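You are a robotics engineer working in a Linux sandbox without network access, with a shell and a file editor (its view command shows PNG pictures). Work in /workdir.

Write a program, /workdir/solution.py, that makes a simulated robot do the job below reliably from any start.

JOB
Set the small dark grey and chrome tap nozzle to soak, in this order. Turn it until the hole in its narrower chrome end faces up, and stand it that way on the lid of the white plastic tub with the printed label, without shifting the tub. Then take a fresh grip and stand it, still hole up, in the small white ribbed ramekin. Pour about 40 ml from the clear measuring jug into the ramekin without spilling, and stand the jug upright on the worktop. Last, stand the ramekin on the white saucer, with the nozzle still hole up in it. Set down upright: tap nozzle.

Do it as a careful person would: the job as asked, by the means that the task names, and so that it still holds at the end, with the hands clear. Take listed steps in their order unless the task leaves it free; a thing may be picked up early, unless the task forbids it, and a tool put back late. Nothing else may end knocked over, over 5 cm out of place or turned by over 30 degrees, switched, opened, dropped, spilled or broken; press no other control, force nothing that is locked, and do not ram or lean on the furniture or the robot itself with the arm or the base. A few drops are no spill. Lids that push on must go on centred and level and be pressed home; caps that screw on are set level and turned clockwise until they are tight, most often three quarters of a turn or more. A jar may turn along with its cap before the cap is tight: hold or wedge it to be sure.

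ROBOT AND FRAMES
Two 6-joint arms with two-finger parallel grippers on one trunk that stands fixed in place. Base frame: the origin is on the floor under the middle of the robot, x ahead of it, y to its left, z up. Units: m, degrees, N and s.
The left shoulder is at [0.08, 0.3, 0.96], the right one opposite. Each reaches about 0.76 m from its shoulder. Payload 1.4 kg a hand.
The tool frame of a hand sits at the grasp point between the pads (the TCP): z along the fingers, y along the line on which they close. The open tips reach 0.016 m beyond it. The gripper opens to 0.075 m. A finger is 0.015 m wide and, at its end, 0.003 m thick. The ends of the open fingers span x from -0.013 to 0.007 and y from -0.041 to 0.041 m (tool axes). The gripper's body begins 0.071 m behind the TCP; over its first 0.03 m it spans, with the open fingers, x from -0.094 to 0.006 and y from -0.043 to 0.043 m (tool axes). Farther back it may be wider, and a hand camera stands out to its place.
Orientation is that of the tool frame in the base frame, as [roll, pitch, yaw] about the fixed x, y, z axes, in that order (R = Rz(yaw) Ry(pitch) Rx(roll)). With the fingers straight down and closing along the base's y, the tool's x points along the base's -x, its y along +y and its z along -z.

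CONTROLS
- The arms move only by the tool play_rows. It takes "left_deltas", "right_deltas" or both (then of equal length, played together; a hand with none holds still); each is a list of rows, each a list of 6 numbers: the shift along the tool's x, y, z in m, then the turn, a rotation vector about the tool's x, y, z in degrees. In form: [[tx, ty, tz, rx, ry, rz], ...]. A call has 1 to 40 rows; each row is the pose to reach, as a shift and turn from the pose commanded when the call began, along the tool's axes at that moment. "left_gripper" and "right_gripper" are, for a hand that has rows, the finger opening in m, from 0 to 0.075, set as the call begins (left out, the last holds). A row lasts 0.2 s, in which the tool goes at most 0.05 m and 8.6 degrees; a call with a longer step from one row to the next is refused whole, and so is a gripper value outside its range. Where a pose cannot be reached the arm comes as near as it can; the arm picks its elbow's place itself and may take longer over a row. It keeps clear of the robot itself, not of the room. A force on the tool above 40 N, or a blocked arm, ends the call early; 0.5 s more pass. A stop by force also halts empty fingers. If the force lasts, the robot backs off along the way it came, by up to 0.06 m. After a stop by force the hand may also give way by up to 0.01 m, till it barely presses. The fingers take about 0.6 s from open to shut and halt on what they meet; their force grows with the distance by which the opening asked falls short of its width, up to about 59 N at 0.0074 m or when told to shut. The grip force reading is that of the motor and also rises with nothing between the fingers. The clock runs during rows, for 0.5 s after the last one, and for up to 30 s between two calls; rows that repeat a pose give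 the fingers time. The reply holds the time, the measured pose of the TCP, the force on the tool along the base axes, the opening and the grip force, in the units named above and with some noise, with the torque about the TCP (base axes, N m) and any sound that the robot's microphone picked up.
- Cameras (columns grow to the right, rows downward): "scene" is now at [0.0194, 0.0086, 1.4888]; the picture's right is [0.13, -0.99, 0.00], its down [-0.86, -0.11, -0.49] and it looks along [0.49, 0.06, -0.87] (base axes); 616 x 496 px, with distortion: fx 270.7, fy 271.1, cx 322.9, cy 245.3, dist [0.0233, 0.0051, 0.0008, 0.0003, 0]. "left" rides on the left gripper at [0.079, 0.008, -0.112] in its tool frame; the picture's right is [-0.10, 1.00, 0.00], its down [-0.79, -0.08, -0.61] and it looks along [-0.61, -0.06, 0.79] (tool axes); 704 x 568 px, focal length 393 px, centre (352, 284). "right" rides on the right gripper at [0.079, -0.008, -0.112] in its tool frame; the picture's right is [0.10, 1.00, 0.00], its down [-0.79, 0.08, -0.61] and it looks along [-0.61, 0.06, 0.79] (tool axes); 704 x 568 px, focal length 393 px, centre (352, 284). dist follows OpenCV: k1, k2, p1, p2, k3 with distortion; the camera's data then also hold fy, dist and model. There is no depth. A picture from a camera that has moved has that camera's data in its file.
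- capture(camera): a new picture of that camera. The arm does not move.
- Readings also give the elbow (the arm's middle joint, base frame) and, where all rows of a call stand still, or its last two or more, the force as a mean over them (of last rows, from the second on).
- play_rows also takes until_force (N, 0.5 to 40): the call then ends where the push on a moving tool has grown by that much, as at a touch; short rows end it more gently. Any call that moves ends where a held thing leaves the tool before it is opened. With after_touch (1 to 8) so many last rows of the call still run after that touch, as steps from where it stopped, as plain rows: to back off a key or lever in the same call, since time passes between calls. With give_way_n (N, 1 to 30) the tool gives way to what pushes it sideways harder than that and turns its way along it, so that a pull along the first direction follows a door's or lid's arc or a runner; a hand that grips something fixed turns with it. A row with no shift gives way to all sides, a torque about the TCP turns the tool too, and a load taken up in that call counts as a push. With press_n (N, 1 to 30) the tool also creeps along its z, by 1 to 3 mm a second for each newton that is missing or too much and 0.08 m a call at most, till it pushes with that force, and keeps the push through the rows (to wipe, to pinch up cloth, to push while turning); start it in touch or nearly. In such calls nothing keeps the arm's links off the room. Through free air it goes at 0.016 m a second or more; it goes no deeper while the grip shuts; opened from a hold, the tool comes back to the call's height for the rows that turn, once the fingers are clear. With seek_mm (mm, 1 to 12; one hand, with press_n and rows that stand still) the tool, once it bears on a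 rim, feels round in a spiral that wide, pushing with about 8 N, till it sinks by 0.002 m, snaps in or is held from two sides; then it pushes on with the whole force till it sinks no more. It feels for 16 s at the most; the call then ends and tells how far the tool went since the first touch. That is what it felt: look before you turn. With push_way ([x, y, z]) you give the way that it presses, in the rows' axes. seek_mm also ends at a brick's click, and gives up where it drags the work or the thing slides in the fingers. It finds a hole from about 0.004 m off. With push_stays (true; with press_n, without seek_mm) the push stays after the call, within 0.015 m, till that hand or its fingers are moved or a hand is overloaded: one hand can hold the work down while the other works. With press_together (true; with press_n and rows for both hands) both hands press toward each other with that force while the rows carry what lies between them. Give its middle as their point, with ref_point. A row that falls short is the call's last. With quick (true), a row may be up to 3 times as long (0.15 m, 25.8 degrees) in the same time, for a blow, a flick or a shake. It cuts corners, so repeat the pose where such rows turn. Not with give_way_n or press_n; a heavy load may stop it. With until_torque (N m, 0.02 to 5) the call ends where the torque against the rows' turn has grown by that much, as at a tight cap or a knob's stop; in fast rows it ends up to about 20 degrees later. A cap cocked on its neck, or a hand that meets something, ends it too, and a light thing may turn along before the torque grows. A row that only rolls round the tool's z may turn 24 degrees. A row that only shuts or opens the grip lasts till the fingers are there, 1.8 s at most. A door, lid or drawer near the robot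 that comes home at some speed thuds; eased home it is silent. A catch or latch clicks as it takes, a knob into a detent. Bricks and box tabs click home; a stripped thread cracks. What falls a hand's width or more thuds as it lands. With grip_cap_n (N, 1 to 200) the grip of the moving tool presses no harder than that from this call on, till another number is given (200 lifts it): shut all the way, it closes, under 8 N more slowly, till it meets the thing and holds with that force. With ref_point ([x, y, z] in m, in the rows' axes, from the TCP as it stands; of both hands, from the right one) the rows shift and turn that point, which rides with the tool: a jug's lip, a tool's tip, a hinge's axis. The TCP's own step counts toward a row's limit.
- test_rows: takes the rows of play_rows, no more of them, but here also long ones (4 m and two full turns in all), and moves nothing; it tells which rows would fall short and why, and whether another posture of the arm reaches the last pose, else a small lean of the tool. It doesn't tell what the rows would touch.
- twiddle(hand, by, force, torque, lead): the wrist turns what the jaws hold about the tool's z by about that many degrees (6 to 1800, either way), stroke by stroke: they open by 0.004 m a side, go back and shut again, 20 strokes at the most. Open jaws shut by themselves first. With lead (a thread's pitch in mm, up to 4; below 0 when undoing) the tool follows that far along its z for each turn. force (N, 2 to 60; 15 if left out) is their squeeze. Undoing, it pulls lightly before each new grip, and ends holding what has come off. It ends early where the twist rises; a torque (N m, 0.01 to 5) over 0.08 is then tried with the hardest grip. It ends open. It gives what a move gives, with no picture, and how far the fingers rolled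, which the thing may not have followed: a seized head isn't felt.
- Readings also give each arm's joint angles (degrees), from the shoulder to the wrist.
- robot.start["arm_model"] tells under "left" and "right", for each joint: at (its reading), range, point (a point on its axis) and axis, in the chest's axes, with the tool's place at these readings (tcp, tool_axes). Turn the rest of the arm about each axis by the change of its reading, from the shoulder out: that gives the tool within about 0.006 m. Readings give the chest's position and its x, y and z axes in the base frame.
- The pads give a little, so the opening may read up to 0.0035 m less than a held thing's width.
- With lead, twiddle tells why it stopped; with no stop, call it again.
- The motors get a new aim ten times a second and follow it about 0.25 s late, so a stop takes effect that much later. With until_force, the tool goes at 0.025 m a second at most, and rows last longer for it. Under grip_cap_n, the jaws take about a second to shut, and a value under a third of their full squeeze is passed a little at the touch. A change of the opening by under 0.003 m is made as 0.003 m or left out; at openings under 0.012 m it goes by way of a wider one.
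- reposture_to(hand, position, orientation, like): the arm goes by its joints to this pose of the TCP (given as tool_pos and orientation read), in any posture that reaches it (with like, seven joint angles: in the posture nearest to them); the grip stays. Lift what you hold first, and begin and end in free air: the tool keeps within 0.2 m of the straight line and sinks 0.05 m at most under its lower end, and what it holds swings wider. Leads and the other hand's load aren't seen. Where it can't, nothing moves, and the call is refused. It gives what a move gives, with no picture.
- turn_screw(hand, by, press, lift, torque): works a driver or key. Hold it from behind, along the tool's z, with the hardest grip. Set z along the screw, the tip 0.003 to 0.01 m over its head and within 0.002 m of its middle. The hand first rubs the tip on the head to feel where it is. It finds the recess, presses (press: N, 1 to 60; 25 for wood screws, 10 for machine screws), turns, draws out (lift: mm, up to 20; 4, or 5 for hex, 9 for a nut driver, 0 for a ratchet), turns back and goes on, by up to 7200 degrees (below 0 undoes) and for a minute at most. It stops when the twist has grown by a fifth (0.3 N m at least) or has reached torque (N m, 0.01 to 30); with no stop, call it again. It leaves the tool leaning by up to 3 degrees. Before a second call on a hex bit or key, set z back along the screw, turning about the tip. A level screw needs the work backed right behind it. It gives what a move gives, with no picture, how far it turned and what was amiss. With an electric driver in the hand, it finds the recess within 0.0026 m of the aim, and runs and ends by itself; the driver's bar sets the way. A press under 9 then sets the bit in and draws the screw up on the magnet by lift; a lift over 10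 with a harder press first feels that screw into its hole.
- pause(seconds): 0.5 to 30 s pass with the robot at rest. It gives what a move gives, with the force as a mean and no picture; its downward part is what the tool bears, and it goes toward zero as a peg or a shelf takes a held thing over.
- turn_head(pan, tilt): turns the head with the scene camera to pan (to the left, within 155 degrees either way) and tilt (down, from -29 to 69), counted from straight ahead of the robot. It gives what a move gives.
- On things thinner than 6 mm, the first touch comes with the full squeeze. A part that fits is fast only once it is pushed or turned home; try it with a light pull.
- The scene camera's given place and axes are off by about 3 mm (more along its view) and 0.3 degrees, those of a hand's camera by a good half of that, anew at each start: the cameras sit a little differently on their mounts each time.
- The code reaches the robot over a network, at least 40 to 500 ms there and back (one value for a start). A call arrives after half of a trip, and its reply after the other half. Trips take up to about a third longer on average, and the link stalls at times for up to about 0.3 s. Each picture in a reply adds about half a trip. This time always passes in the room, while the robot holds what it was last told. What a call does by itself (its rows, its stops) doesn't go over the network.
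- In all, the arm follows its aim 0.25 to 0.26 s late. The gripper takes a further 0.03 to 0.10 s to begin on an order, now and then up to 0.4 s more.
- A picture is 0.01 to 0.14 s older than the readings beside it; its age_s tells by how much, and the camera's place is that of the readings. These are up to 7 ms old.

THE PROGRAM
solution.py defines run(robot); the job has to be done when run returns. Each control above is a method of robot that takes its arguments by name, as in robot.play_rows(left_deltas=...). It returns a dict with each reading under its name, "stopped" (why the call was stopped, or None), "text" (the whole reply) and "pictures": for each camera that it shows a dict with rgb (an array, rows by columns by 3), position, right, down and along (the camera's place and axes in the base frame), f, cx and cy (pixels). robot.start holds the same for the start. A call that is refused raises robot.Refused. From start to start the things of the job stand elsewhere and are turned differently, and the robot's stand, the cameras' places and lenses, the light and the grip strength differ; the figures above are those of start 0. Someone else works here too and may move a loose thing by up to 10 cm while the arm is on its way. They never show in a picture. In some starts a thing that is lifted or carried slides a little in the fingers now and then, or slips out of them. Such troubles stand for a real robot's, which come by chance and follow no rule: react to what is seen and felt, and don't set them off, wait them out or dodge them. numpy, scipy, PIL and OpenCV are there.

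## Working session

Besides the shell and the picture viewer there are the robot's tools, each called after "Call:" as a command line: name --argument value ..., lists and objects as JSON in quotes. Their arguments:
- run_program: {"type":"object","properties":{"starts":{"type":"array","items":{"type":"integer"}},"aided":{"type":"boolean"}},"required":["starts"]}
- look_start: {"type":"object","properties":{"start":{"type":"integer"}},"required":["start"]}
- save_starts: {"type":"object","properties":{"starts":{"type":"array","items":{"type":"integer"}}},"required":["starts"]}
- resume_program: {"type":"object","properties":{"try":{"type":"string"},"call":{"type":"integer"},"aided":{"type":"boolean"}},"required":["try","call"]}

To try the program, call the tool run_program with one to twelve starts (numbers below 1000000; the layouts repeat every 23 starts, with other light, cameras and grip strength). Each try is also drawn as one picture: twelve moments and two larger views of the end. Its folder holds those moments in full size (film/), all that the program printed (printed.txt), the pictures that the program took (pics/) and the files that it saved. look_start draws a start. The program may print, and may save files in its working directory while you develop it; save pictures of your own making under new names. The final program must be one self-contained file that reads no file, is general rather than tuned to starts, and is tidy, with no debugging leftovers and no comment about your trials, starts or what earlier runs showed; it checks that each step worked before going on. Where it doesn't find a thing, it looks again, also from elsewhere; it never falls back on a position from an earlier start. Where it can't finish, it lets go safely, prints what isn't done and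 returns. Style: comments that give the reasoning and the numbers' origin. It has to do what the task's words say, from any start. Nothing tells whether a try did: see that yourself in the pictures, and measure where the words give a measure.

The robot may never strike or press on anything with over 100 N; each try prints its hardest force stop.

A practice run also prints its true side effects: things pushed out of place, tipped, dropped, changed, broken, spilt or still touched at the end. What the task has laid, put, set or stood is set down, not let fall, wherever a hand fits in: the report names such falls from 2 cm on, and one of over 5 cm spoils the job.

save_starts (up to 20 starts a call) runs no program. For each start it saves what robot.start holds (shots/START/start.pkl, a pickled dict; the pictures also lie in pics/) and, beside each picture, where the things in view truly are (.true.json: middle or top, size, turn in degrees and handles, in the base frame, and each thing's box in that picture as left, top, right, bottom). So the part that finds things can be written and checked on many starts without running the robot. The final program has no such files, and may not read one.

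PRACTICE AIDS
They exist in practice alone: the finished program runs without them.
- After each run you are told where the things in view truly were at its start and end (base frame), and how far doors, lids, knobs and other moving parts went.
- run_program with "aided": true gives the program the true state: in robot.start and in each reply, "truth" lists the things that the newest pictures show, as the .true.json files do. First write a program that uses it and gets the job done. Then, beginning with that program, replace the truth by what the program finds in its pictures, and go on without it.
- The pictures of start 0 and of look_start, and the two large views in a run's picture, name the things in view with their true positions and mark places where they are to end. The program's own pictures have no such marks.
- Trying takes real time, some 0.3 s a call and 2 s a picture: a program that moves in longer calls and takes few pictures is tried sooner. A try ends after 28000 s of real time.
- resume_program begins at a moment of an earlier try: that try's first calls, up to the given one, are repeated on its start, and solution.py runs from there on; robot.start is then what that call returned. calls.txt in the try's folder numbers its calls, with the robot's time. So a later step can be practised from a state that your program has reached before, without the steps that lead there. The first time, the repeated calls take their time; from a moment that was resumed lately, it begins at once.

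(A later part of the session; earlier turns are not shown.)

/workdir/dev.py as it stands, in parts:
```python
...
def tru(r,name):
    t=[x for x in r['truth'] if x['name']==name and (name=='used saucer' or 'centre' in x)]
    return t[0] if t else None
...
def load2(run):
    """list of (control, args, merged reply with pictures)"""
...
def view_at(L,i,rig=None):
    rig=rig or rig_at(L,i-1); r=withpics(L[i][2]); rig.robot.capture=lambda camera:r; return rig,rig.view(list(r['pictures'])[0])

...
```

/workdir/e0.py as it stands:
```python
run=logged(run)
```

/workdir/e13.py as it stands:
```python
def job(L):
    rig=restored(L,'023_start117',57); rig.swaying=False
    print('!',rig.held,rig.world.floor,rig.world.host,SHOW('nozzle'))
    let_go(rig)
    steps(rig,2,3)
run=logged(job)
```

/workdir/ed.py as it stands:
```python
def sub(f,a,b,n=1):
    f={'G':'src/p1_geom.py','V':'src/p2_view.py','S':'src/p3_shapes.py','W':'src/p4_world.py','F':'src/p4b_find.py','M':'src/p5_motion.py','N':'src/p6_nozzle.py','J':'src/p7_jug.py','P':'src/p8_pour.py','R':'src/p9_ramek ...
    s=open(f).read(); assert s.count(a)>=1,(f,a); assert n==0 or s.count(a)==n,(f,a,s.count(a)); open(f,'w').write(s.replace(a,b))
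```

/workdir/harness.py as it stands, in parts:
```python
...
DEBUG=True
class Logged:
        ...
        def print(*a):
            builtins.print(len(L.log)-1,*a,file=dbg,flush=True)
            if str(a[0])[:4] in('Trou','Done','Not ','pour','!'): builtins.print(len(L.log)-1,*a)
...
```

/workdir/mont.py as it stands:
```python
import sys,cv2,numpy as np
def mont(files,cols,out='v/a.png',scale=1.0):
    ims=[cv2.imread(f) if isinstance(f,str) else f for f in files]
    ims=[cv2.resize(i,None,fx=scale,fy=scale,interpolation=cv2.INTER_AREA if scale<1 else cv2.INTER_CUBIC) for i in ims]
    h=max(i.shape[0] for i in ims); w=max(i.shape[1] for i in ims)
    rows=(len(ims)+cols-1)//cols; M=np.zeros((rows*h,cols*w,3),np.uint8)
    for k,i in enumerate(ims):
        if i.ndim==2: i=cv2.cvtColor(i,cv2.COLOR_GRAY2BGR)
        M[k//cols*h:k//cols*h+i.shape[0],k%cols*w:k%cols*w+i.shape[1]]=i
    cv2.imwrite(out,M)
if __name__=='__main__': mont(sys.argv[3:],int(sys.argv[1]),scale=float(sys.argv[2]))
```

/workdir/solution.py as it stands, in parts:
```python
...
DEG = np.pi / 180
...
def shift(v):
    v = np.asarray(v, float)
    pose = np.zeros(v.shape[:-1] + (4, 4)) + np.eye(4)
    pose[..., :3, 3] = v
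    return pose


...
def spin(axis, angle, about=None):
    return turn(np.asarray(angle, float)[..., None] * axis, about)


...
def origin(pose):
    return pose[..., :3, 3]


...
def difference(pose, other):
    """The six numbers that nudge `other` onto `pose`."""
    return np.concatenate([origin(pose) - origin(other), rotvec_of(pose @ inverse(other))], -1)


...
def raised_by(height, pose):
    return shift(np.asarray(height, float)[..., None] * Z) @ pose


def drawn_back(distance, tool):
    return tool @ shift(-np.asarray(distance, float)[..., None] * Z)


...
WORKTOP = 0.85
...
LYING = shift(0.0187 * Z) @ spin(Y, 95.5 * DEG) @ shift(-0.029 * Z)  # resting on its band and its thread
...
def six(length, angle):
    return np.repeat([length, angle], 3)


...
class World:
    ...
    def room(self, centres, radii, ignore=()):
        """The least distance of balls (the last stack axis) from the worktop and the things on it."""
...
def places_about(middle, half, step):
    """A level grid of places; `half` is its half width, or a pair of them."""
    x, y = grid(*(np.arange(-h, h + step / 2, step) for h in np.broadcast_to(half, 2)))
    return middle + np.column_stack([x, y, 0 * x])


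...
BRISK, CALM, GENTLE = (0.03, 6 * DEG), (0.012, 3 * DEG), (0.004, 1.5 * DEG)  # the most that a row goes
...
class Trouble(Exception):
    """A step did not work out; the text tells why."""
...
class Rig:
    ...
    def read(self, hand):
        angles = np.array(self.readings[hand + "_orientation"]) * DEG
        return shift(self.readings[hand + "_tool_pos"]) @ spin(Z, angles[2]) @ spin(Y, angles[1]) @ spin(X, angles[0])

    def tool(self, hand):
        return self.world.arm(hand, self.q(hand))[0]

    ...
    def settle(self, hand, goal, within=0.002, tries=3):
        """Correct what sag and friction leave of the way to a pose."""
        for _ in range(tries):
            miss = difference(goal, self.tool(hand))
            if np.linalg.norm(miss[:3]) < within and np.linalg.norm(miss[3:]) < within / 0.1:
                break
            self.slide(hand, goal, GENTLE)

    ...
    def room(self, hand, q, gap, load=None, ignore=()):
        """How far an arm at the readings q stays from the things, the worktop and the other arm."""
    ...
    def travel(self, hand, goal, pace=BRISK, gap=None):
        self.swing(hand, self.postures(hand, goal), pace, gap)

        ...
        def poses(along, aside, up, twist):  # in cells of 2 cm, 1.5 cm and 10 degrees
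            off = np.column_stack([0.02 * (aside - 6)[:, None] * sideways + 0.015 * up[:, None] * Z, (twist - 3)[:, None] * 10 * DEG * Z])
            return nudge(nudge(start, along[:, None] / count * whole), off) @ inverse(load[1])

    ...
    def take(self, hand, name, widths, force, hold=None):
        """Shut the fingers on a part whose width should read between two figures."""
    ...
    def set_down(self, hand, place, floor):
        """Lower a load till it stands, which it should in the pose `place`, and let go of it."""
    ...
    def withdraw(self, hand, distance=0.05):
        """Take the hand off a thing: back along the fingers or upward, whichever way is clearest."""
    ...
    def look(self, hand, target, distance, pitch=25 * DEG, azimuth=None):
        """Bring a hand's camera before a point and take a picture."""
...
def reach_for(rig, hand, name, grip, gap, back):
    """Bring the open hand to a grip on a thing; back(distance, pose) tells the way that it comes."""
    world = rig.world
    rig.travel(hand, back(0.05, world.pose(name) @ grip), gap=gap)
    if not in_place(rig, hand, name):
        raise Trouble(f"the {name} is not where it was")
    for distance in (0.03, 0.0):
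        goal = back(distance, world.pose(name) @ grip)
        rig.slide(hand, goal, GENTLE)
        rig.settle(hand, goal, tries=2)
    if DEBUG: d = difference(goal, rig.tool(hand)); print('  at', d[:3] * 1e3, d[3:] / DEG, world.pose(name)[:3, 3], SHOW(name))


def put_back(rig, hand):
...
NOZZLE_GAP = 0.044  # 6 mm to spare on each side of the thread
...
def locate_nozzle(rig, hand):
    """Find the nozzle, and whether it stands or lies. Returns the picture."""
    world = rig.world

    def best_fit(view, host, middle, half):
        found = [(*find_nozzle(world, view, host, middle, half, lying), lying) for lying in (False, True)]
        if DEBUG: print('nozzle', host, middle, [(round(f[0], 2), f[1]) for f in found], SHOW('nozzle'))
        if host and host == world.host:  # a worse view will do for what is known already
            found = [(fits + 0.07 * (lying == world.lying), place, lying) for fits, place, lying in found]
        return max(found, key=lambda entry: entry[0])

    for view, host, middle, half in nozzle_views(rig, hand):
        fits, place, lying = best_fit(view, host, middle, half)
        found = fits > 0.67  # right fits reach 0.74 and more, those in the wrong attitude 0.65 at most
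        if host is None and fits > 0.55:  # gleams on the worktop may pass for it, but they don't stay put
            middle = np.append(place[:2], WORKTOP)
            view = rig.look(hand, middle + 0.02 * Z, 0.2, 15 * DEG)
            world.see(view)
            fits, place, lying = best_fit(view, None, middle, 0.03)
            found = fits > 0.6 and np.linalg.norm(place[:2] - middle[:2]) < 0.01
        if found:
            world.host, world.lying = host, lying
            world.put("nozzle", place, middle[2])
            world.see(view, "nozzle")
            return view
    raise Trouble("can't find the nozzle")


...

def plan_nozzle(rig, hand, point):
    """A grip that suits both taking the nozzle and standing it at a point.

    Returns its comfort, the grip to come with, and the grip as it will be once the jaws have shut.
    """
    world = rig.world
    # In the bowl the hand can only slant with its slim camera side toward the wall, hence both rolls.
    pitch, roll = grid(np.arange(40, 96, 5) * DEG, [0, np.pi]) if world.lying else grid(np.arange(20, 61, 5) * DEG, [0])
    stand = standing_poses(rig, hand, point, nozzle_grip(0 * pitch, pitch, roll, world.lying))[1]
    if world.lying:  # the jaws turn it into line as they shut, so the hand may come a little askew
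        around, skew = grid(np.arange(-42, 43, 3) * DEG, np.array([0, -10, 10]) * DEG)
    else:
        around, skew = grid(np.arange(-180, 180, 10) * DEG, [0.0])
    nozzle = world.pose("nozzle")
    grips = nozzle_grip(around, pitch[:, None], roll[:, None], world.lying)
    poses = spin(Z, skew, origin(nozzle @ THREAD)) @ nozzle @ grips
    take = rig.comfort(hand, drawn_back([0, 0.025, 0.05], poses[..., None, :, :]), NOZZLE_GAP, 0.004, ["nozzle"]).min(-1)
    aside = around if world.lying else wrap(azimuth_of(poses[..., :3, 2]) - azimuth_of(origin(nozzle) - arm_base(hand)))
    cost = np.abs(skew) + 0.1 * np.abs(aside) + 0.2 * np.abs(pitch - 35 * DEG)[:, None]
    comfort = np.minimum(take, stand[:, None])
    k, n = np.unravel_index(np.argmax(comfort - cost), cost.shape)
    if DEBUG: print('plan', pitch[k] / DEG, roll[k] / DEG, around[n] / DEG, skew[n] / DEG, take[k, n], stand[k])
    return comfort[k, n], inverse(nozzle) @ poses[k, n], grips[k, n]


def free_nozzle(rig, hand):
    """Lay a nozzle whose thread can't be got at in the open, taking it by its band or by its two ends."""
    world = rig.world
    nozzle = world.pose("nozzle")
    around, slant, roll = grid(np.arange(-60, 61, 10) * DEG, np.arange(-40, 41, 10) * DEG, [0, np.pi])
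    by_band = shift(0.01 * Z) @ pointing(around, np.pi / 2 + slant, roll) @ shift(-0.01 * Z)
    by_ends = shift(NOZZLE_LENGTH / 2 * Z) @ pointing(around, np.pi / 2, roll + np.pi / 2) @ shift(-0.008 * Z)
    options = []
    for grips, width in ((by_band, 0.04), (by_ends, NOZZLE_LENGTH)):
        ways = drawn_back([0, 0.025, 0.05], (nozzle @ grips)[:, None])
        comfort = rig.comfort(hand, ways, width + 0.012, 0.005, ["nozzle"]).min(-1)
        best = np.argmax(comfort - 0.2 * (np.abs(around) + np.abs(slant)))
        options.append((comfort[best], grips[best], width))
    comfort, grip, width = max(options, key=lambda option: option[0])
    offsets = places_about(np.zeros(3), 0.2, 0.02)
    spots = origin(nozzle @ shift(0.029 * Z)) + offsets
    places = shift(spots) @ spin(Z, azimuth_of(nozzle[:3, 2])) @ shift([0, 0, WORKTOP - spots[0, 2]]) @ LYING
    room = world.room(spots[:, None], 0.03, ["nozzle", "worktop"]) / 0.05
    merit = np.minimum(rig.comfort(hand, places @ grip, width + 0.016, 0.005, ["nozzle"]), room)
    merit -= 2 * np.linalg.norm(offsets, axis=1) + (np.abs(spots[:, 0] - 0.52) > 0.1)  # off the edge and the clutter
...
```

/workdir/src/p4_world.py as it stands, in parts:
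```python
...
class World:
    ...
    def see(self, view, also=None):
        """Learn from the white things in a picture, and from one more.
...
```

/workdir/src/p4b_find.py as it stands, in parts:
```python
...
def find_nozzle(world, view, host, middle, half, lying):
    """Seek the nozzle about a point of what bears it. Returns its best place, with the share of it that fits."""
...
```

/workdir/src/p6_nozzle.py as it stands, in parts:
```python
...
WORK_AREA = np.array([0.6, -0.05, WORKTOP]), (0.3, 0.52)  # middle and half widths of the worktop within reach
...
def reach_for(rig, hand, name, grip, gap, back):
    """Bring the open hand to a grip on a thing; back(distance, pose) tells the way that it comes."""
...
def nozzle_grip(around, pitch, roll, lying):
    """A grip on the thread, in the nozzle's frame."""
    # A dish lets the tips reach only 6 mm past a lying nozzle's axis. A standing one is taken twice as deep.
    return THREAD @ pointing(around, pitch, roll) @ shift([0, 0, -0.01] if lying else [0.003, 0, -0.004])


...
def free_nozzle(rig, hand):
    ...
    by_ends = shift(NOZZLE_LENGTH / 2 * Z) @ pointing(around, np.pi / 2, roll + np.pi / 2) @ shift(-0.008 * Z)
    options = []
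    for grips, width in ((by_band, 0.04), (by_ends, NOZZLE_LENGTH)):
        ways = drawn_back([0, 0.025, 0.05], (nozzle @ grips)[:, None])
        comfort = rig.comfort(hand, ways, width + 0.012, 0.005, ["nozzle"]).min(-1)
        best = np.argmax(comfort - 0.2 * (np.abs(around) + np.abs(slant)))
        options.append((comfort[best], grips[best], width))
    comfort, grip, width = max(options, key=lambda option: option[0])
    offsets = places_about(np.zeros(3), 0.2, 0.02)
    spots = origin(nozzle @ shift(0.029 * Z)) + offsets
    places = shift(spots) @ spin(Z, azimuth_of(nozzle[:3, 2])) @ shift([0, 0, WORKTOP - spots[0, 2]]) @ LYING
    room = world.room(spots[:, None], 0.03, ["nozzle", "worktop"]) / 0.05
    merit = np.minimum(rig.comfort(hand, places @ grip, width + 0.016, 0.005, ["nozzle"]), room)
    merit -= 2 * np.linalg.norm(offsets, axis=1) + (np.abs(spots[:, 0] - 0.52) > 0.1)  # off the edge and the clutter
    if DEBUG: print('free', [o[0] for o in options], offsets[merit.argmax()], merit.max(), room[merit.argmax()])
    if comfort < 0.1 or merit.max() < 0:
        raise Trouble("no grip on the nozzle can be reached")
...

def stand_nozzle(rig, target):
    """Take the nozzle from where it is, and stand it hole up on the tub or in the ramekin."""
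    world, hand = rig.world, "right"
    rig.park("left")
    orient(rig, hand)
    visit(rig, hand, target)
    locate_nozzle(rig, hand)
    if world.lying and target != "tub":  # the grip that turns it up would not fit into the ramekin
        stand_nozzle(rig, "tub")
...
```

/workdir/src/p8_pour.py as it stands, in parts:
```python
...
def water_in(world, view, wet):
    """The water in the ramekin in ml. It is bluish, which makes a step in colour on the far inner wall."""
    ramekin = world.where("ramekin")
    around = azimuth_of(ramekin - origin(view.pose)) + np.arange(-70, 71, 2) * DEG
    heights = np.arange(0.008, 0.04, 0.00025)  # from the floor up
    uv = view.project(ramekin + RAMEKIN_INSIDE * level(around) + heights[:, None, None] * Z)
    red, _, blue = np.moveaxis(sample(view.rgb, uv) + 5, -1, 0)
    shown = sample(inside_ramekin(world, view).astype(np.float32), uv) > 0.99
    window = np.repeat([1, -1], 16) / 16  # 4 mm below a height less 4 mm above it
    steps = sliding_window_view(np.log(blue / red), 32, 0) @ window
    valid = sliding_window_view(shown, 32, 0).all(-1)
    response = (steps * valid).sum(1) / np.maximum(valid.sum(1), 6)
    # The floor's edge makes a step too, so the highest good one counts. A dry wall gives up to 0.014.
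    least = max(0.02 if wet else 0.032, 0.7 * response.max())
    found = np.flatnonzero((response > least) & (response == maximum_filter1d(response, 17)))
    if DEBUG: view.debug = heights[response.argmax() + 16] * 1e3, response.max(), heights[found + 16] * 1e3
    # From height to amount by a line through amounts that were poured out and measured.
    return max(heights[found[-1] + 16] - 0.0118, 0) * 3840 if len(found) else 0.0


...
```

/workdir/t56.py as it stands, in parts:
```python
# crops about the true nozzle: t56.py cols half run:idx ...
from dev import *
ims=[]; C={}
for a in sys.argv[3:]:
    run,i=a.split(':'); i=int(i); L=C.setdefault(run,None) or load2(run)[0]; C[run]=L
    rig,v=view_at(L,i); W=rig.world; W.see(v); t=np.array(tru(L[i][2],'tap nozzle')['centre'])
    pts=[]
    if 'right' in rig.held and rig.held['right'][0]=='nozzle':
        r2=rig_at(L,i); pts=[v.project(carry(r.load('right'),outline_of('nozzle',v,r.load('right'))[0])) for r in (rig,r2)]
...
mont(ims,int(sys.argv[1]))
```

View /workdir/v/a.png

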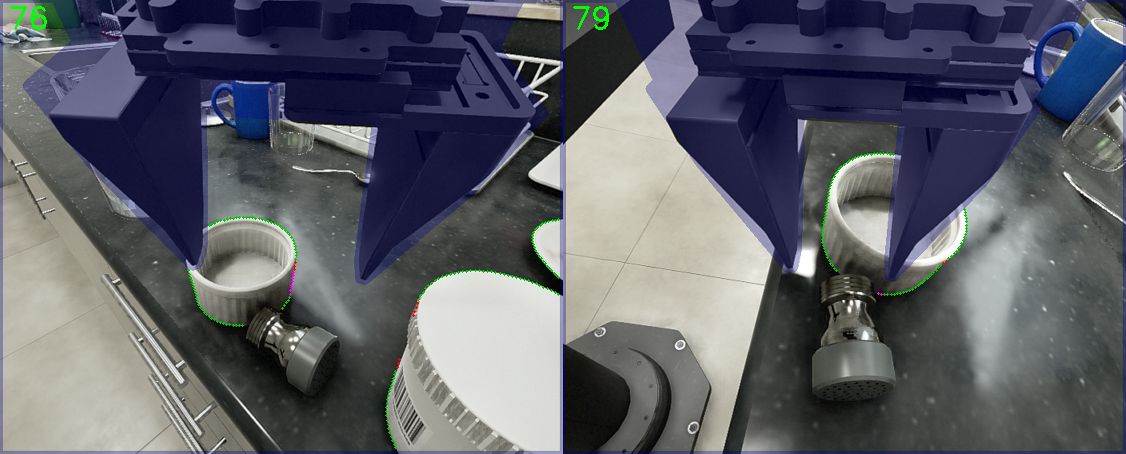

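```bash
cd /workdir; grep "nozzle None" runs/027_start117/dbg.txt | sed 's/np.float64//g; s/np.float32//g' | awk '/\(0\.[5-9]/' | cut -c1-150; cat > t85.py <<'E'
from dev import *
import dev
L,_=load2(sys.argv[1]); dev.DEBUG=2
for i in map(int,sys.argv[2:]):
    rig,v=view_at(L,i); W=rig.world; W.see(v); t=tru(L[i][2],'tap nozzle'); print(i,t['centre'])
    find_nozzle(W,v,None,np.r_[t['centre'][:2],.85],.02,True)
E
python t85.py 027_start117 67 96 | cut -c1-150; python t56.py 3 90 027_start117:67 027_start117:93 027_start117:96
```

```text
64 nozzle None [0.4742 0.0008 0.85  ] [((0.32), array([0.4468, 0.0212, 0.011 ])), ((0.7), array([0.4325, 0.0139, 1.7211]))] nozzle:[0.434, 0.01, 0.868
67 nozzle None [0.4325 0.0139 0.85  ] [((0.39), array([ 0.4595,  0.0162, -0.0066])), ((0.64), array([0.4316, 0.0131, 1.7769]))] nozzle:[0.434, 0.01, 0
73 nozzle None [ 0.4375 -0.0151  0.85  ] [((0.43), array([ 0.4433,  0.041 , -0.0084])), ((0.64), array([0.4335, 0.0138, 1.6893]))] nozzle:[0.434, 0.01
76 nozzle None [0.4335 0.0138 0.85  ] [((0.37), array([ 0.4597,  0.0158, -0.0017])), ((0.86), array([0.4332, 0.0118, 1.7044]))] nozzle:[0.434, 0.01, 0
93 nozzle None [ 0.4377 -0.0167  0.85  ] [((0.39), array([0.4906, 0.043 , 0.004 ])), ((0.64), array([0.4656, 0.0117, 1.1828]))] nozzle:[0.466, 0.008, 
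96 nozzle None [0.4656 0.0117 0.85  ] [((0.28), array([0.4686, 0.0228, 0.0148])), ((0.52), array([0.467 , 0.011 , 1.1299]))] nozzle:[0.466, 0.008, 0.8
157 nozzle None [ 0.4378 -0.0167  0.85  ] [((0.38), array([ 0.4377, -0.0189,  0.0024])), ((0.73), array([0.4662, 0.0114, 1.1525]))] nozzle:[0.466, 0.0
160 nozzle None [0.4662 0.0114 0.85  ] [((0.28), array([ 0.4457,  0.02  , -0.007 ])), ((0.52), array([0.4672, 0.011 , 1.1238]))] nozzle:[0.466, 0.008,
181 nozzle None [ 0.5778 -0.0167  0.85  ] [((0.43), array([0.4955, 0.0412, 0.0028])), ((0.5), array([ 0.4975,  0.0542, -2.3919]))] nozzle:[0.466, 0.00
67 [0.434, 0.01, 0.868]
     [0.4316 0.0131 0.8687] 102 0.64 {'nozzle': (44, 28)} shine 0.66 0.96
     [0.4465 0.0129 0.8687] 18 0.45 {'nozzle': (44, 21)} shine 0.53 0.96
     [0.4438 0.0182 0.8687] 26 0.41 {'nozzle': (44, 20)} shine 0.36 0.96
     [0.4266 0.0144 0.8687] 112 0.39 {'nozzle': (44, 17)} shine 0.7 0.96
     [0.4375 0.0221 0.8687] 14 0.45 {'nozzle': (44, 18)} shine 0.54 0.96
     [0.4425 0.0299 0.8687] 29 0.32 {'nozzle': (44, 15)} shine 0.42 0.96
96 [0.466, 0.008, 0.868]
     [0.4762 0.0111 0.8687] -23 0.5 {'nozzle': (44, 18)} shine 0.49 0.99
     [0.467  0.0111 0.8687] 65 0.52 {'nozzle': (44, 21)} shine 0.66 0.99
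     [0.4784 0.0194 0.8687] 5 0.32 {'nozzle': (44, 14)} shine 0.56 0.99
     [ 0.4704 -0.0027  0.8687] -40 0.34 {'nozzle': (44, 15)} shine 0.49 0.99
     [0.464  0.0137 0.8687] 76 0.34 {'nozzle': (44, 16)} shine 0.59 0.99
     [ 0.4584 -0.007   0.8687] 175 0.32 {'nozzle': (44, 14)} shine 0.46 0.99
```

View /workdir/v/a.png

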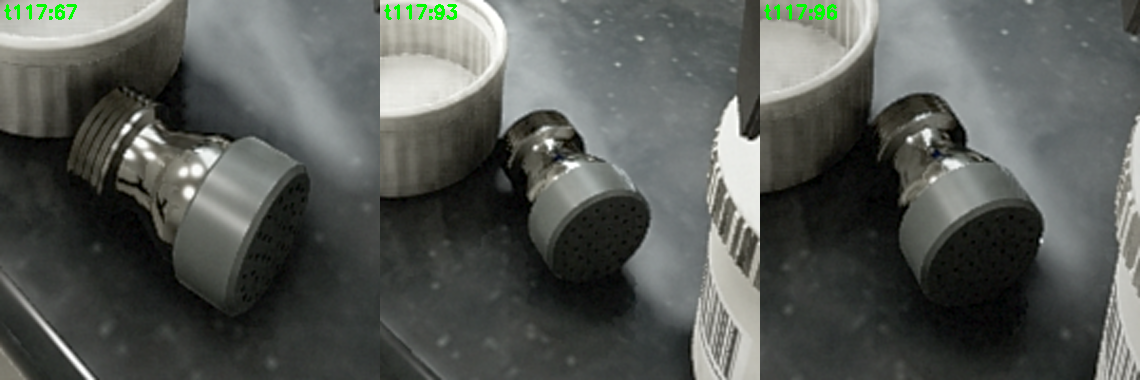

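```bash
cd /workdir; python - <<'E'
from ed import *
sub('N','''            view = rig.look(hand, middle + 0.02 * Z, 0.2, 15 * DEG)
''','''            view = rig.look(hand, middle + 0.02 * Z, 0.2, -15 * DEG)  # from straight above, all of the band shows
''')
sub('N','found = fits > 0.6 and np.linalg.norm','found = fits > 0.5 and np.linalg.norm')
sub('N','''    take = rig.comfort(hand, drawn_back([0, 0.025, 0.05], poses[..., None, :, :]), NOZZLE_GAP, 0.004, ["nozzle"]).min(-1)
''','''    take = nozzle_comfort(rig, hand, poses, NOZZLE_GAP)
''')
sub('N','''        ways = drawn_back([0, 0.025, 0.05], (nozzle @ grips)[:, None])
        comfort = rig.comfort(hand, ways, width + 0.012, 0.005, ["nozzle"]).min(-1)
''','''        comfort = nozzle_comfort(rig, hand, nozzle @ grips, width + 0.012)
''')
sub('N','''def plan_nozzle(rig, hand, point):''','''def nozzle_comfort(rig, hand, poses, gap):
    """How well the open hand can come to the nozzle in each of these poses."""
    ways = drawn_back([0, 0.025, 0.05], poses[..., None, :, :])
    if rig.world.host:  # a dish leaves little room
        return rig.comfort(hand, ways, gap, 0.004, ["nozzle"]).min(-1)
    # Beside a vessel its thin rim could pass between the hand's balls, unless these keep 4 mm away.
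    return 1.5 * rig.comfort(hand, ways, gap, 0.012, ["nozzle"]).min(-1) - 0.5


def plan_nozzle(rig, hand, point):''')
sub('N','''        rig.settle(hand, goal, tries=2)
''','''        rig.settle(hand, goal, tries=2)
        if np.linalg.norm(origin(goal) - origin(rig.tool(hand))) > 0.008:
            raise Trouble(f"something keeps the hand from the {name}")
''')
E
grep -h "  at \[" runs/02[35]*/dbg.txt runs/019*/dbg.txt | sed 's/.*  at \[//; s/\].*//' | awk '{d=sqrt($1*$1+$2*$2+$3*$3); if(d>3) print d}' | sort -n | tail; mv runs/027* runs_x/; cat src/p*.py harness.py e13.py > solution.py
```

```text
4.00362
4.98507
6.17247
6.29415
```

Call:
resume_program --try "023_start117" --call 57 --aided true

```text
start 117: the program ran to its end; ended at 494 s after 128 calls; force stops 0; side effects: none; picture: runs/028_start117/film.png
truly, at the start (base frame, m): tap nozzle middle [0.555, -0.352, 0.876], turned 159.0 degrees; tub lid middle [0.474, -0.095, 0.936], turned 50.0 degrees; ramekin top [0.455, 0.087, 0.858], turned 124.0 degrees; measuring jug middle [0.478, 0.292, 0.922], turned 37.0 degrees; ramekin middle [0.455, 0.087, 0.873], turned 124.0 degrees; right worktop top [0.72, -0.2, 0.85], turned -90.0 degrees; used saucer top [0.716, -0.154, 0.856], turned -6.0 degrees; noodle bowl middle [0.55, -0.35, 0.892], turned -90.0 degrees; scouring paste tub middle [0.474, -0.095, 0.896], turned 50.0 degrees; mug middle [0.695, 0.37, 0.897], turned 145.0 degrees; tumbler middle [0.715, 0.275, 0.896], turned -90.0 degrees; top drawer middle [0.674, 0.2, 0.734], slid to 0.0 (shut 0.0, open 0.575); left food cupboard door middle [0.429, -0.301, 0.486], turned to 0.0 degrees (shut 0.0, open 108.0); teaspoon middle [0.685, 0.155, 0.857], turned -68.0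 degrees; sink plug middle [0.688, 0.483, 0.865], turned -90.0 degrees; saucer middle [0.716, -0.154, 0.86], turned -6.0 degrees
truly, at the end (base frame, m): tap nozzle middle [0.433, -0.012, 0.868], turned -173.0 degrees; tub lid middle [0.474, -0.095, 0.936], turned 50.0 degrees; ramekin top [0.455, 0.087, 0.858], turned 124.0 degrees; measuring jug middle [0.478, 0.292, 0.922], turned 37.0 degrees; ramekin middle [0.455, 0.087, 0.873], turned 124.0 degrees; right worktop top [0.72, -0.2, 0.85], turned -90.0 degrees; used saucer top [0.716, -0.154, 0.856], turned -6.0 degrees; scouring paste tub middle [0.474, -0.095, 0.896], turned 50.0 degrees; saucer middle [0.716, -0.154, 0.86], turned -6.0 degrees; teaspoon middle [0.685, 0.155, 0.857], turned -68.0 degrees
truly, parts that move: top drawer slides from 0 (shut) to 575 (open) mm: 0 at the start, 0 to 0 on the way, 0 at the end; left food cupboard door turns from 0 (shut) to 108 (open) degrees: 0 at the start, 0 to 0 on the way, 0 at the end; second drawer slides from 0 (shut) to 575 (open) mm: 0 at the start, 0 to 0 on the way, 0 at the end
57 ! {} {'bowl': np.float64(0.85), 'saucer': np.float64(0.85), 'tub': np.float64(0.85), 'ramekin': np.float64(0.85), 'jug': 0.85, 'nozzle': 0.85} None nozzle:[0.435, 0.01, 0.868] y-172 t95
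97 Trouble no grip on the nozzle can be reached
140 Trouble no grip on the nozzle can be reached
184 Trouble no grip on the nozzle can be reached
```

```bash
cd /workdir; awk '$1<=120' runs/028_start117/dbg.txt | sed 's/np.float64//g; s/np.float32//g' | grep -v press | cut -c1-170
```

```text
57 ! {} {'bowl': (0.85), 'saucer': (0.85), 'tub': (0.85), 'ramekin': (0.85), 'jug': 0.85, 'nozzle': 0.85} None nozzle:[0.435, 0.01, 0.868] y-172 t95
64 nozzle None [0.4742 0.0008 0.85  ] [((0.34), array([0.4421, 0.0395, 0.0102])), ((0.68), array([0.4334, 0.0138, 1.693 ]))] nozzle:[0.434, 0.01, 0.868] y-172 t95
67 nozzle None [0.4334 0.0138 0.85  ] [((0.46), array([0.4458, 0.0454, 0.0108])), ((0.84), array([0.4333, 0.0118, 1.7053]))] nozzle:[0.434, 0.01, 0.868] y-172 t95
73 nozzle None [ 0.4375 -0.0153  0.85  ] [((0.43), array([ 0.4437,  0.0414, -0.0139])), ((0.64), array([0.4327, 0.0137, 1.7168]))] nozzle:[0.434, 0.01, 0.868] y-172 t95
76 nozzle None [0.4327 0.0137 0.85  ] [((0.42), array([ 0.4596,  0.0159, -0.0082])), ((0.84), array([0.4333, 0.0116, 1.7059]))] nozzle:[0.434, 0.01, 0.868] y-172 t95
76 plan 90.0 180.0 -3.0 0.0 -0.8702978901113626 -0.40269280928677215
76 free [(0.6356844234556851), (-1.0000000237487257)] [-0.   -0.02  0.  ] 0.3200000083446501 0.3600000083446503
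81   at [-0.5216 -0.1891  1.9207] [ 0.0911 -0.032  -0.1191] [ 0.4378 -0.0153  0.8715] nozzle:[0.434, 0.01, 0.868] y-172 t95
82 gap 0.04 nozzle:[0.433, 0.01, 0.868] y-173 t95
90 stood [ 0.4361 -0.0358  0.8706] 95.44753628866523 nozzle:[0.432, -0.01, 0.868] y-173 t95
90    withdraw 1 [8 8 8 8 8] [2.0295 3.346  3.5757 3.875  3.875 ]
94 nozzle None [ 0.4361 -0.0358  0.85  ] [((0.33), array([ 0.4403,  0.0378, -0.001 ])), ((0.64), array([ 0.4305, -0.0071,  1.6984]))] nozzle:[0.432, -0.01, 0.868] y-173 t
97 nozzle None [ 0.4305 -0.0071  0.85  ] [((0.38), array([0.4269, 0.025 , 0.0002])), ((0.7), array([ 0.4292, -0.0075,  1.7604]))] nozzle:[0.432, -0.01, 0.868] y-173 t95
97 plan 95.0 0.0 -24.0 0.0 -0.3411980767010626 1.0
97 Trouble no grip on the nozzle can be reached
104 nozzle None [ 0.4346 -0.0358  0.85  ] [((0.41), array([0.4416, 0.0381, 0.0033])), ((0.68), array([ 0.4312, -0.0072,  1.6806]))] nozzle:[0.432, -0.01, 0.868] y-173 t95
107 nozzle None [ 0.4312 -0.0072  0.85  ] [((0.39), array([ 0.4267,  0.0252, -0.0015])), ((0.64), array([ 0.4296, -0.0073,  1.7425]))] nozzle:[0.432, -0.01, 0.868] y-173 
113 nozzle None [ 0.4341 -0.0356  0.85  ] [((0.34), array([ 0.4516,  0.0524, -0.0051])), ((0.68), array([ 0.4302, -0.007 ,  1.7018]))] nozzle:[0.432, -0.01, 0.868] y-173 
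116 nozzle None [ 0.4302 -0.007   0.85  ] [((0.36), array([ 0.4272,  0.005 , -0.0023])), ((0.61), array([ 0.4294, -0.0075,  1.7551]))] nozzle:[0.432, -0.01, 0.868] y-173 
116 plan 95.0 0.0 -18.0 -10.0 -0.24999998812563717 1.0
116 free [(0.6314672600936382), (0.08718204090114912)] [-0. -0.  0.] 0.37999997437000244 0.37999997437000277
119   confirm nozzle right {'tub': True, 'ramekin': True, 'nozzle': False} [ 0.0379 -0.0461]
120   confirm nozzle scene {'bowl': True, 'ramekin': True} [-0.0853 -0.0619]
```

```bash
cd /workdir; python - <<'E'
from ed import *
sub('N','''def nozzle_comfort(rig, hand, poses, gap):''','''def nozzle_comfort(rig, hand, poses, gap, host=None):''')
sub('N','''    if rig.world.host:  # a dish leaves little room''','''    if host:  # a dish leaves little room''')
sub('N','nozzle_comfort(rig, hand, poses, NOZZLE_GAP)','nozzle_comfort(rig, hand, poses, NOZZLE_GAP, world.host)')
sub('N','nozzle_comfort(rig, hand, nozzle @ grips, width + 0.012)','nozzle_comfort(rig, hand, nozzle @ grips, width + 0.012, world.host)')
s=open('src/p6_nozzle.py').read()
a=s.index("    offsets = places_about(np.zeros(3), 0.2, 0.02)"); b=s.index("def stand_nozzle")
s=s[:a]+'''    # The new place has to suit this grip, and then one on the thread.
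    spots = places_about(WORK_AREA[0] - 0.1 * X, (0.08, 0.3), 0.02)  # off the front edge and the clutter
    spots = spots[world.room(spots[:, None], 0.05, ["nozzle", "worktop"]) > 0]
    places = (shift(spots)[:, None] @ spin(Z, np.arange(-180, 180, 30) * DEG) @ LYING).reshape(-1, 4, 4)
    later = places[:, None] @ nozzle_grip(0.0, 70 * DEG, np.array([0, np.pi]), True)
    merit = np.minimum(nozzle_comfort(rig, hand, places @ grip, width + 0.016),
                       nozzle_comfort(rig, hand, later, NOZZLE_GAP).max(-1))
    best = np.argmax(merit - np.linalg.norm(difference(places, nozzle) * six(0.5, 0.1), axis=1))
    if DEBUG: print('free', [o[0] for o in options], origin(places[best]), places[best, :3, 2], merit[best])
    if min(comfort, merit[best]) < 0.1:
        raise Trouble("no grip on the nozzle can be reached")
    reach_for(rig, hand, "nozzle", grip, width + 0.012, drawn_back)
    rig.take(hand, "nozzle", (width - 0.005, width + 0.004), 40)
    world.host = None
    rig.withdraw(hand, 0.04)
    rig.travel(hand, raised_by(0.04, places[best] @ grip), CALM)
    rig.set_down(hand, places[best], WORKTOP)


'''+s[b:]
open('src/p6_nozzle.py','w').write(s)
E
mv runs/028* runs_x/; cat src/p*.py harness.py e13.py > solution.py
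```

```text
(no output)
```

Call:
resume_program --try "023_start117" --call 57 --aided true

```text
start 117: the program ran to its end; ended at 401 s after 95 calls; force stops 0; side effects: none; picture: runs/029_start117/film.png
truly, at the start (base frame, m): tap nozzle middle [0.555, -0.352, 0.876], turned 159.0 degrees; tub lid middle [0.474, -0.095, 0.936], turned 50.0 degrees; ramekin top [0.455, 0.087, 0.858], turned 124.0 degrees; measuring jug middle [0.478, 0.292, 0.922], turned 37.0 degrees; ramekin middle [0.455, 0.087, 0.873], turned 124.0 degrees; right worktop top [0.72, -0.2, 0.85], turned -90.0 degrees; used saucer top [0.716, -0.154, 0.856], turned -6.0 degrees; noodle bowl middle [0.55, -0.35, 0.892], turned -90.0 degrees; scouring paste tub middle [0.474, -0.095, 0.896], turned 50.0 degrees; mug middle [0.695, 0.37, 0.897], turned 145.0 degrees; tumbler middle [0.715, 0.275, 0.896], turned -90.0 degrees; top drawer middle [0.674, 0.2, 0.734], slid to 0.0 (shut 0.0, open 0.575); left food cupboard door middle [0.429, -0.301, 0.486], turned to 0.0 degrees (shut 0.0, open 108.0); teaspoon middle [0.685, 0.155, 0.857], turned -68.0 degrees; sink plug middle [0.688, 0.483, 0.865], turned -90.0 degrees; saucer middle [0.716, -0.154, 0.86], turned -6.0 degrees
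truly, at the end (base frame, m): tap nozzle middle [0.455, 0.089, 0.887], turned 77.0 degrees; tub lid middle [0.474, -0.095, 0.936], turned 50.0 degrees; ramekin top [0.455, 0.087, 0.858], turned 124.0 degrees; measuring jug middle [0.478, 0.292, 0.922], turned 37.0 degrees; ramekin middle [0.455, 0.087, 0.873], turned 124.0 degrees; right worktop top [0.72, -0.2, 0.85], turned -90.0 degrees; used saucer top [0.716, -0.154, 0.856], turned -6.0 degrees; scouring paste tub middle [0.474, -0.095, 0.896], turned 50.0 degrees; teaspoon middle [0.685, 0.155, 0.857], turned -68.0 degrees; top drawer middle [0.674, 0.2, 0.734], slid to 0.0 (shut 0.0, open 0.575); tumbler middle [0.715, 0.275, 0.896], turned -90.0 degrees; saucer middle [0.716, -0.154, 0.86], turned -6.0 degrees; mug middle [0.695, 0.37, 0.897], turned 145.0 degrees; noodle bowl middle [0.55, -0.35, 0.892], turned -90.0 degrees
truly, parts that move: top drawer slides from 0 (shut) to 575 (open) mm: 0 at the start, 0 to 0 on the way, 0 at the end; left food cupboard door turns from 0 (shut) to 108 (open) degrees: 0 at the start, 0 to 0 on the way, 0 at the end; second drawer slides from 0 (shut) to 575 (open) mm: 0 at the start, 0 to 0 on the way, 0 at the end; kettle switch turns from 0 (shut) to 14 (open) degrees: 0 at the start, 0 to 0 on the way, 0 at the end; kitchen scale tare button slides from 0 (shut) to 2 (open) mm: -0 at the start, -0 to -0 on the way, -0 at the end
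57 ! {} {'bowl': np.float64(0.85), 'saucer': np.float64(0.85), 'tub': np.float64(0.85), 'ramekin': np.float64(0.85), 'jug': 0.85, 'nozzle': 0.85} None nozzle:[0.435, 0.01, 0.868] y-172 t95
152 ! stand the nozzle in the ramekin ok
```

```bash
cd /workdir; cat runs/029_start117/dbg.txt | sed 's/np.float64//g; s/np.float32//g' | grep -v press | cut -c1-170 | tail -n +6
```

```text
76 plan 90.0 180.0 -3.0 0.0 -0.8790749001003888 -0.38042144119848026
76 free [(0.6356844234557268), (-1.0000000237487257)] [ 0.4344 -0.235   0.8715] [-0.4977  0.862  -0.0958] 0.5924722394799051
79   confirm nozzle right {'tub': True, 'ramekin': True, 'nozzle': False} [-0.0217  0.0299]
80   confirm nozzle scene {'bowl': True, 'ramekin': True} [-0.0602 -0.0012]
82   at [ 0.0696 -0.0678  1.6854] [-0.0077  0.0023 -0.109 ] [ 0.4375 -0.0153  0.8715] nozzle:[0.434, 0.01, 0.868] y-172 t95
83 gap 0.04 nozzle:[0.433, 0.01, 0.868] y-173 t95
92 stood [ 0.433  -0.2354  0.87  ] 95.46406661121566 nozzle:[0.422, -0.213, 0.868] y-154 t95
92    withdraw 2 [8 8 8 8 8] [1.4268 2.9588 3.3738 3.5757 3.75  ]
96 nozzle None [ 0.433  -0.2354  0.85  ] [((0.35), array([ 0.411 , -0.2067, -0.0062])), ((0.91), array([ 0.421 , -0.2102,  2.0159]))] nozzle:[0.422, -0.213, 0.868] y-154 
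99 nozzle None [ 0.421  -0.2102  0.85  ] [((0.29), array([ 0.3954, -0.2161,  0.0072])), ((0.86), array([ 0.4211, -0.2101,  1.9967]))] nozzle:[0.422, -0.213, 0.868] y-154 
99 plan 80.0 180.0 0.0 0.0 0.6652906378545185 0.8100151232997446
102   confirm nozzle right {'saucer': True, 'tub': True, 'nozzle': False} [0.0338 0.0153]
103   confirm nozzle scene {'saucer': True, 'tub': True, 'ramekin': True} [0.0989 0.0809]
105   at [ 0.7562  0.2626 -0.4677] [ 0.2334 -0.1744 -0.3188] [ 0.4331 -0.2363  0.8715] nozzle:[0.422, -0.213, 0.868] y-154 t95
106 gap 0.032 nozzle:[0.421, -0.213, 0.868] y-154 t95
112   hold nozzle [-1.5971 -0.187  -2.5535] [-0.1728  0.2389 -0.9071] 0.93
112   est [ 0.4767 -0.0924  1.0229] 9.367256748238818 nozzle:[0.477, -0.095, 1.02] y54 t9
113   confirm tub right {'bowl': True, 'saucer': True} [0.0018 0.0318]
114   confirm tub scene {'bowl': True, 'saucer': True, 'ramekin': True} [0.0378 0.1038]
122 stood [ 0.4754 -0.0918  0.9487] 9.177575223296929 nozzle:[0.477, -0.093, 0.974] y54 t0
123 left nozzle:[0.477, -0.093, 0.974] y54 t0 lid:[0.474, -0.095, 0.936] y50 t0
126 nozzle tub [ 0.4744 -0.0929  0.945 ] [((0.74), array([ 0.4761, -0.0922, -0.0001])), ((0.55), array([ 0.4845, -0.0872,  0.5344]))] nozzle:[0.477, -0.093, 0.974] y54 t0
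126 plan 35.0 0.0 20.0 0.0 1.0 1.0
135   at [-0.1279  1.1562 -1.316 ] [0.0355 0.087  0.0022] [ 0.4761 -0.092   0.945 ] nozzle:[0.477, -0.093, 0.974] y54 t0
136 gap 0.0306 nozzle:[0.478, -0.095, 0.974] y55 t0
140   hold nozzle [-0.4915  0.2727  3.2152] [ 0.2912  0.4157 -0.2008] 0.75
140   est [0.4574 0.0886 0.9339] 0.9303984190019368 nozzle:[0.461, 0.084, 0.934] y77 t0
148 stood [0.4541 0.0907 0.8575] 0.11296717965878426 nozzle:[0.455, 0.089, 0.887] y77 t0
149 left nozzle:[0.455, 0.089, 0.887] y77 t0 ramekin:[0.455, 0.087, 0.873] y124 t0
152 nozzle ramekin [0.4546 0.0897 0.858 ] [((1.0), array([0.4544, 0.091 , 0.0014])), ((0.6), array([0.4606, 0.0999, 0.8918]))] nozzle:[0.455, 0.089, 0.887] y77 t0
152 ! stand the nozzle in the ramekin ok
```

```bash
cd /workdir; cp -r src bak/src5; cat src/p*.py harness.py e0.py > solution.py; python -c "import solution"; df -h . | tail -1; du -sh runs runs_x
```

```text
/dev/vda        252G  4.3G   77G   6% /
2.1G	runs
138M	runs_x
```

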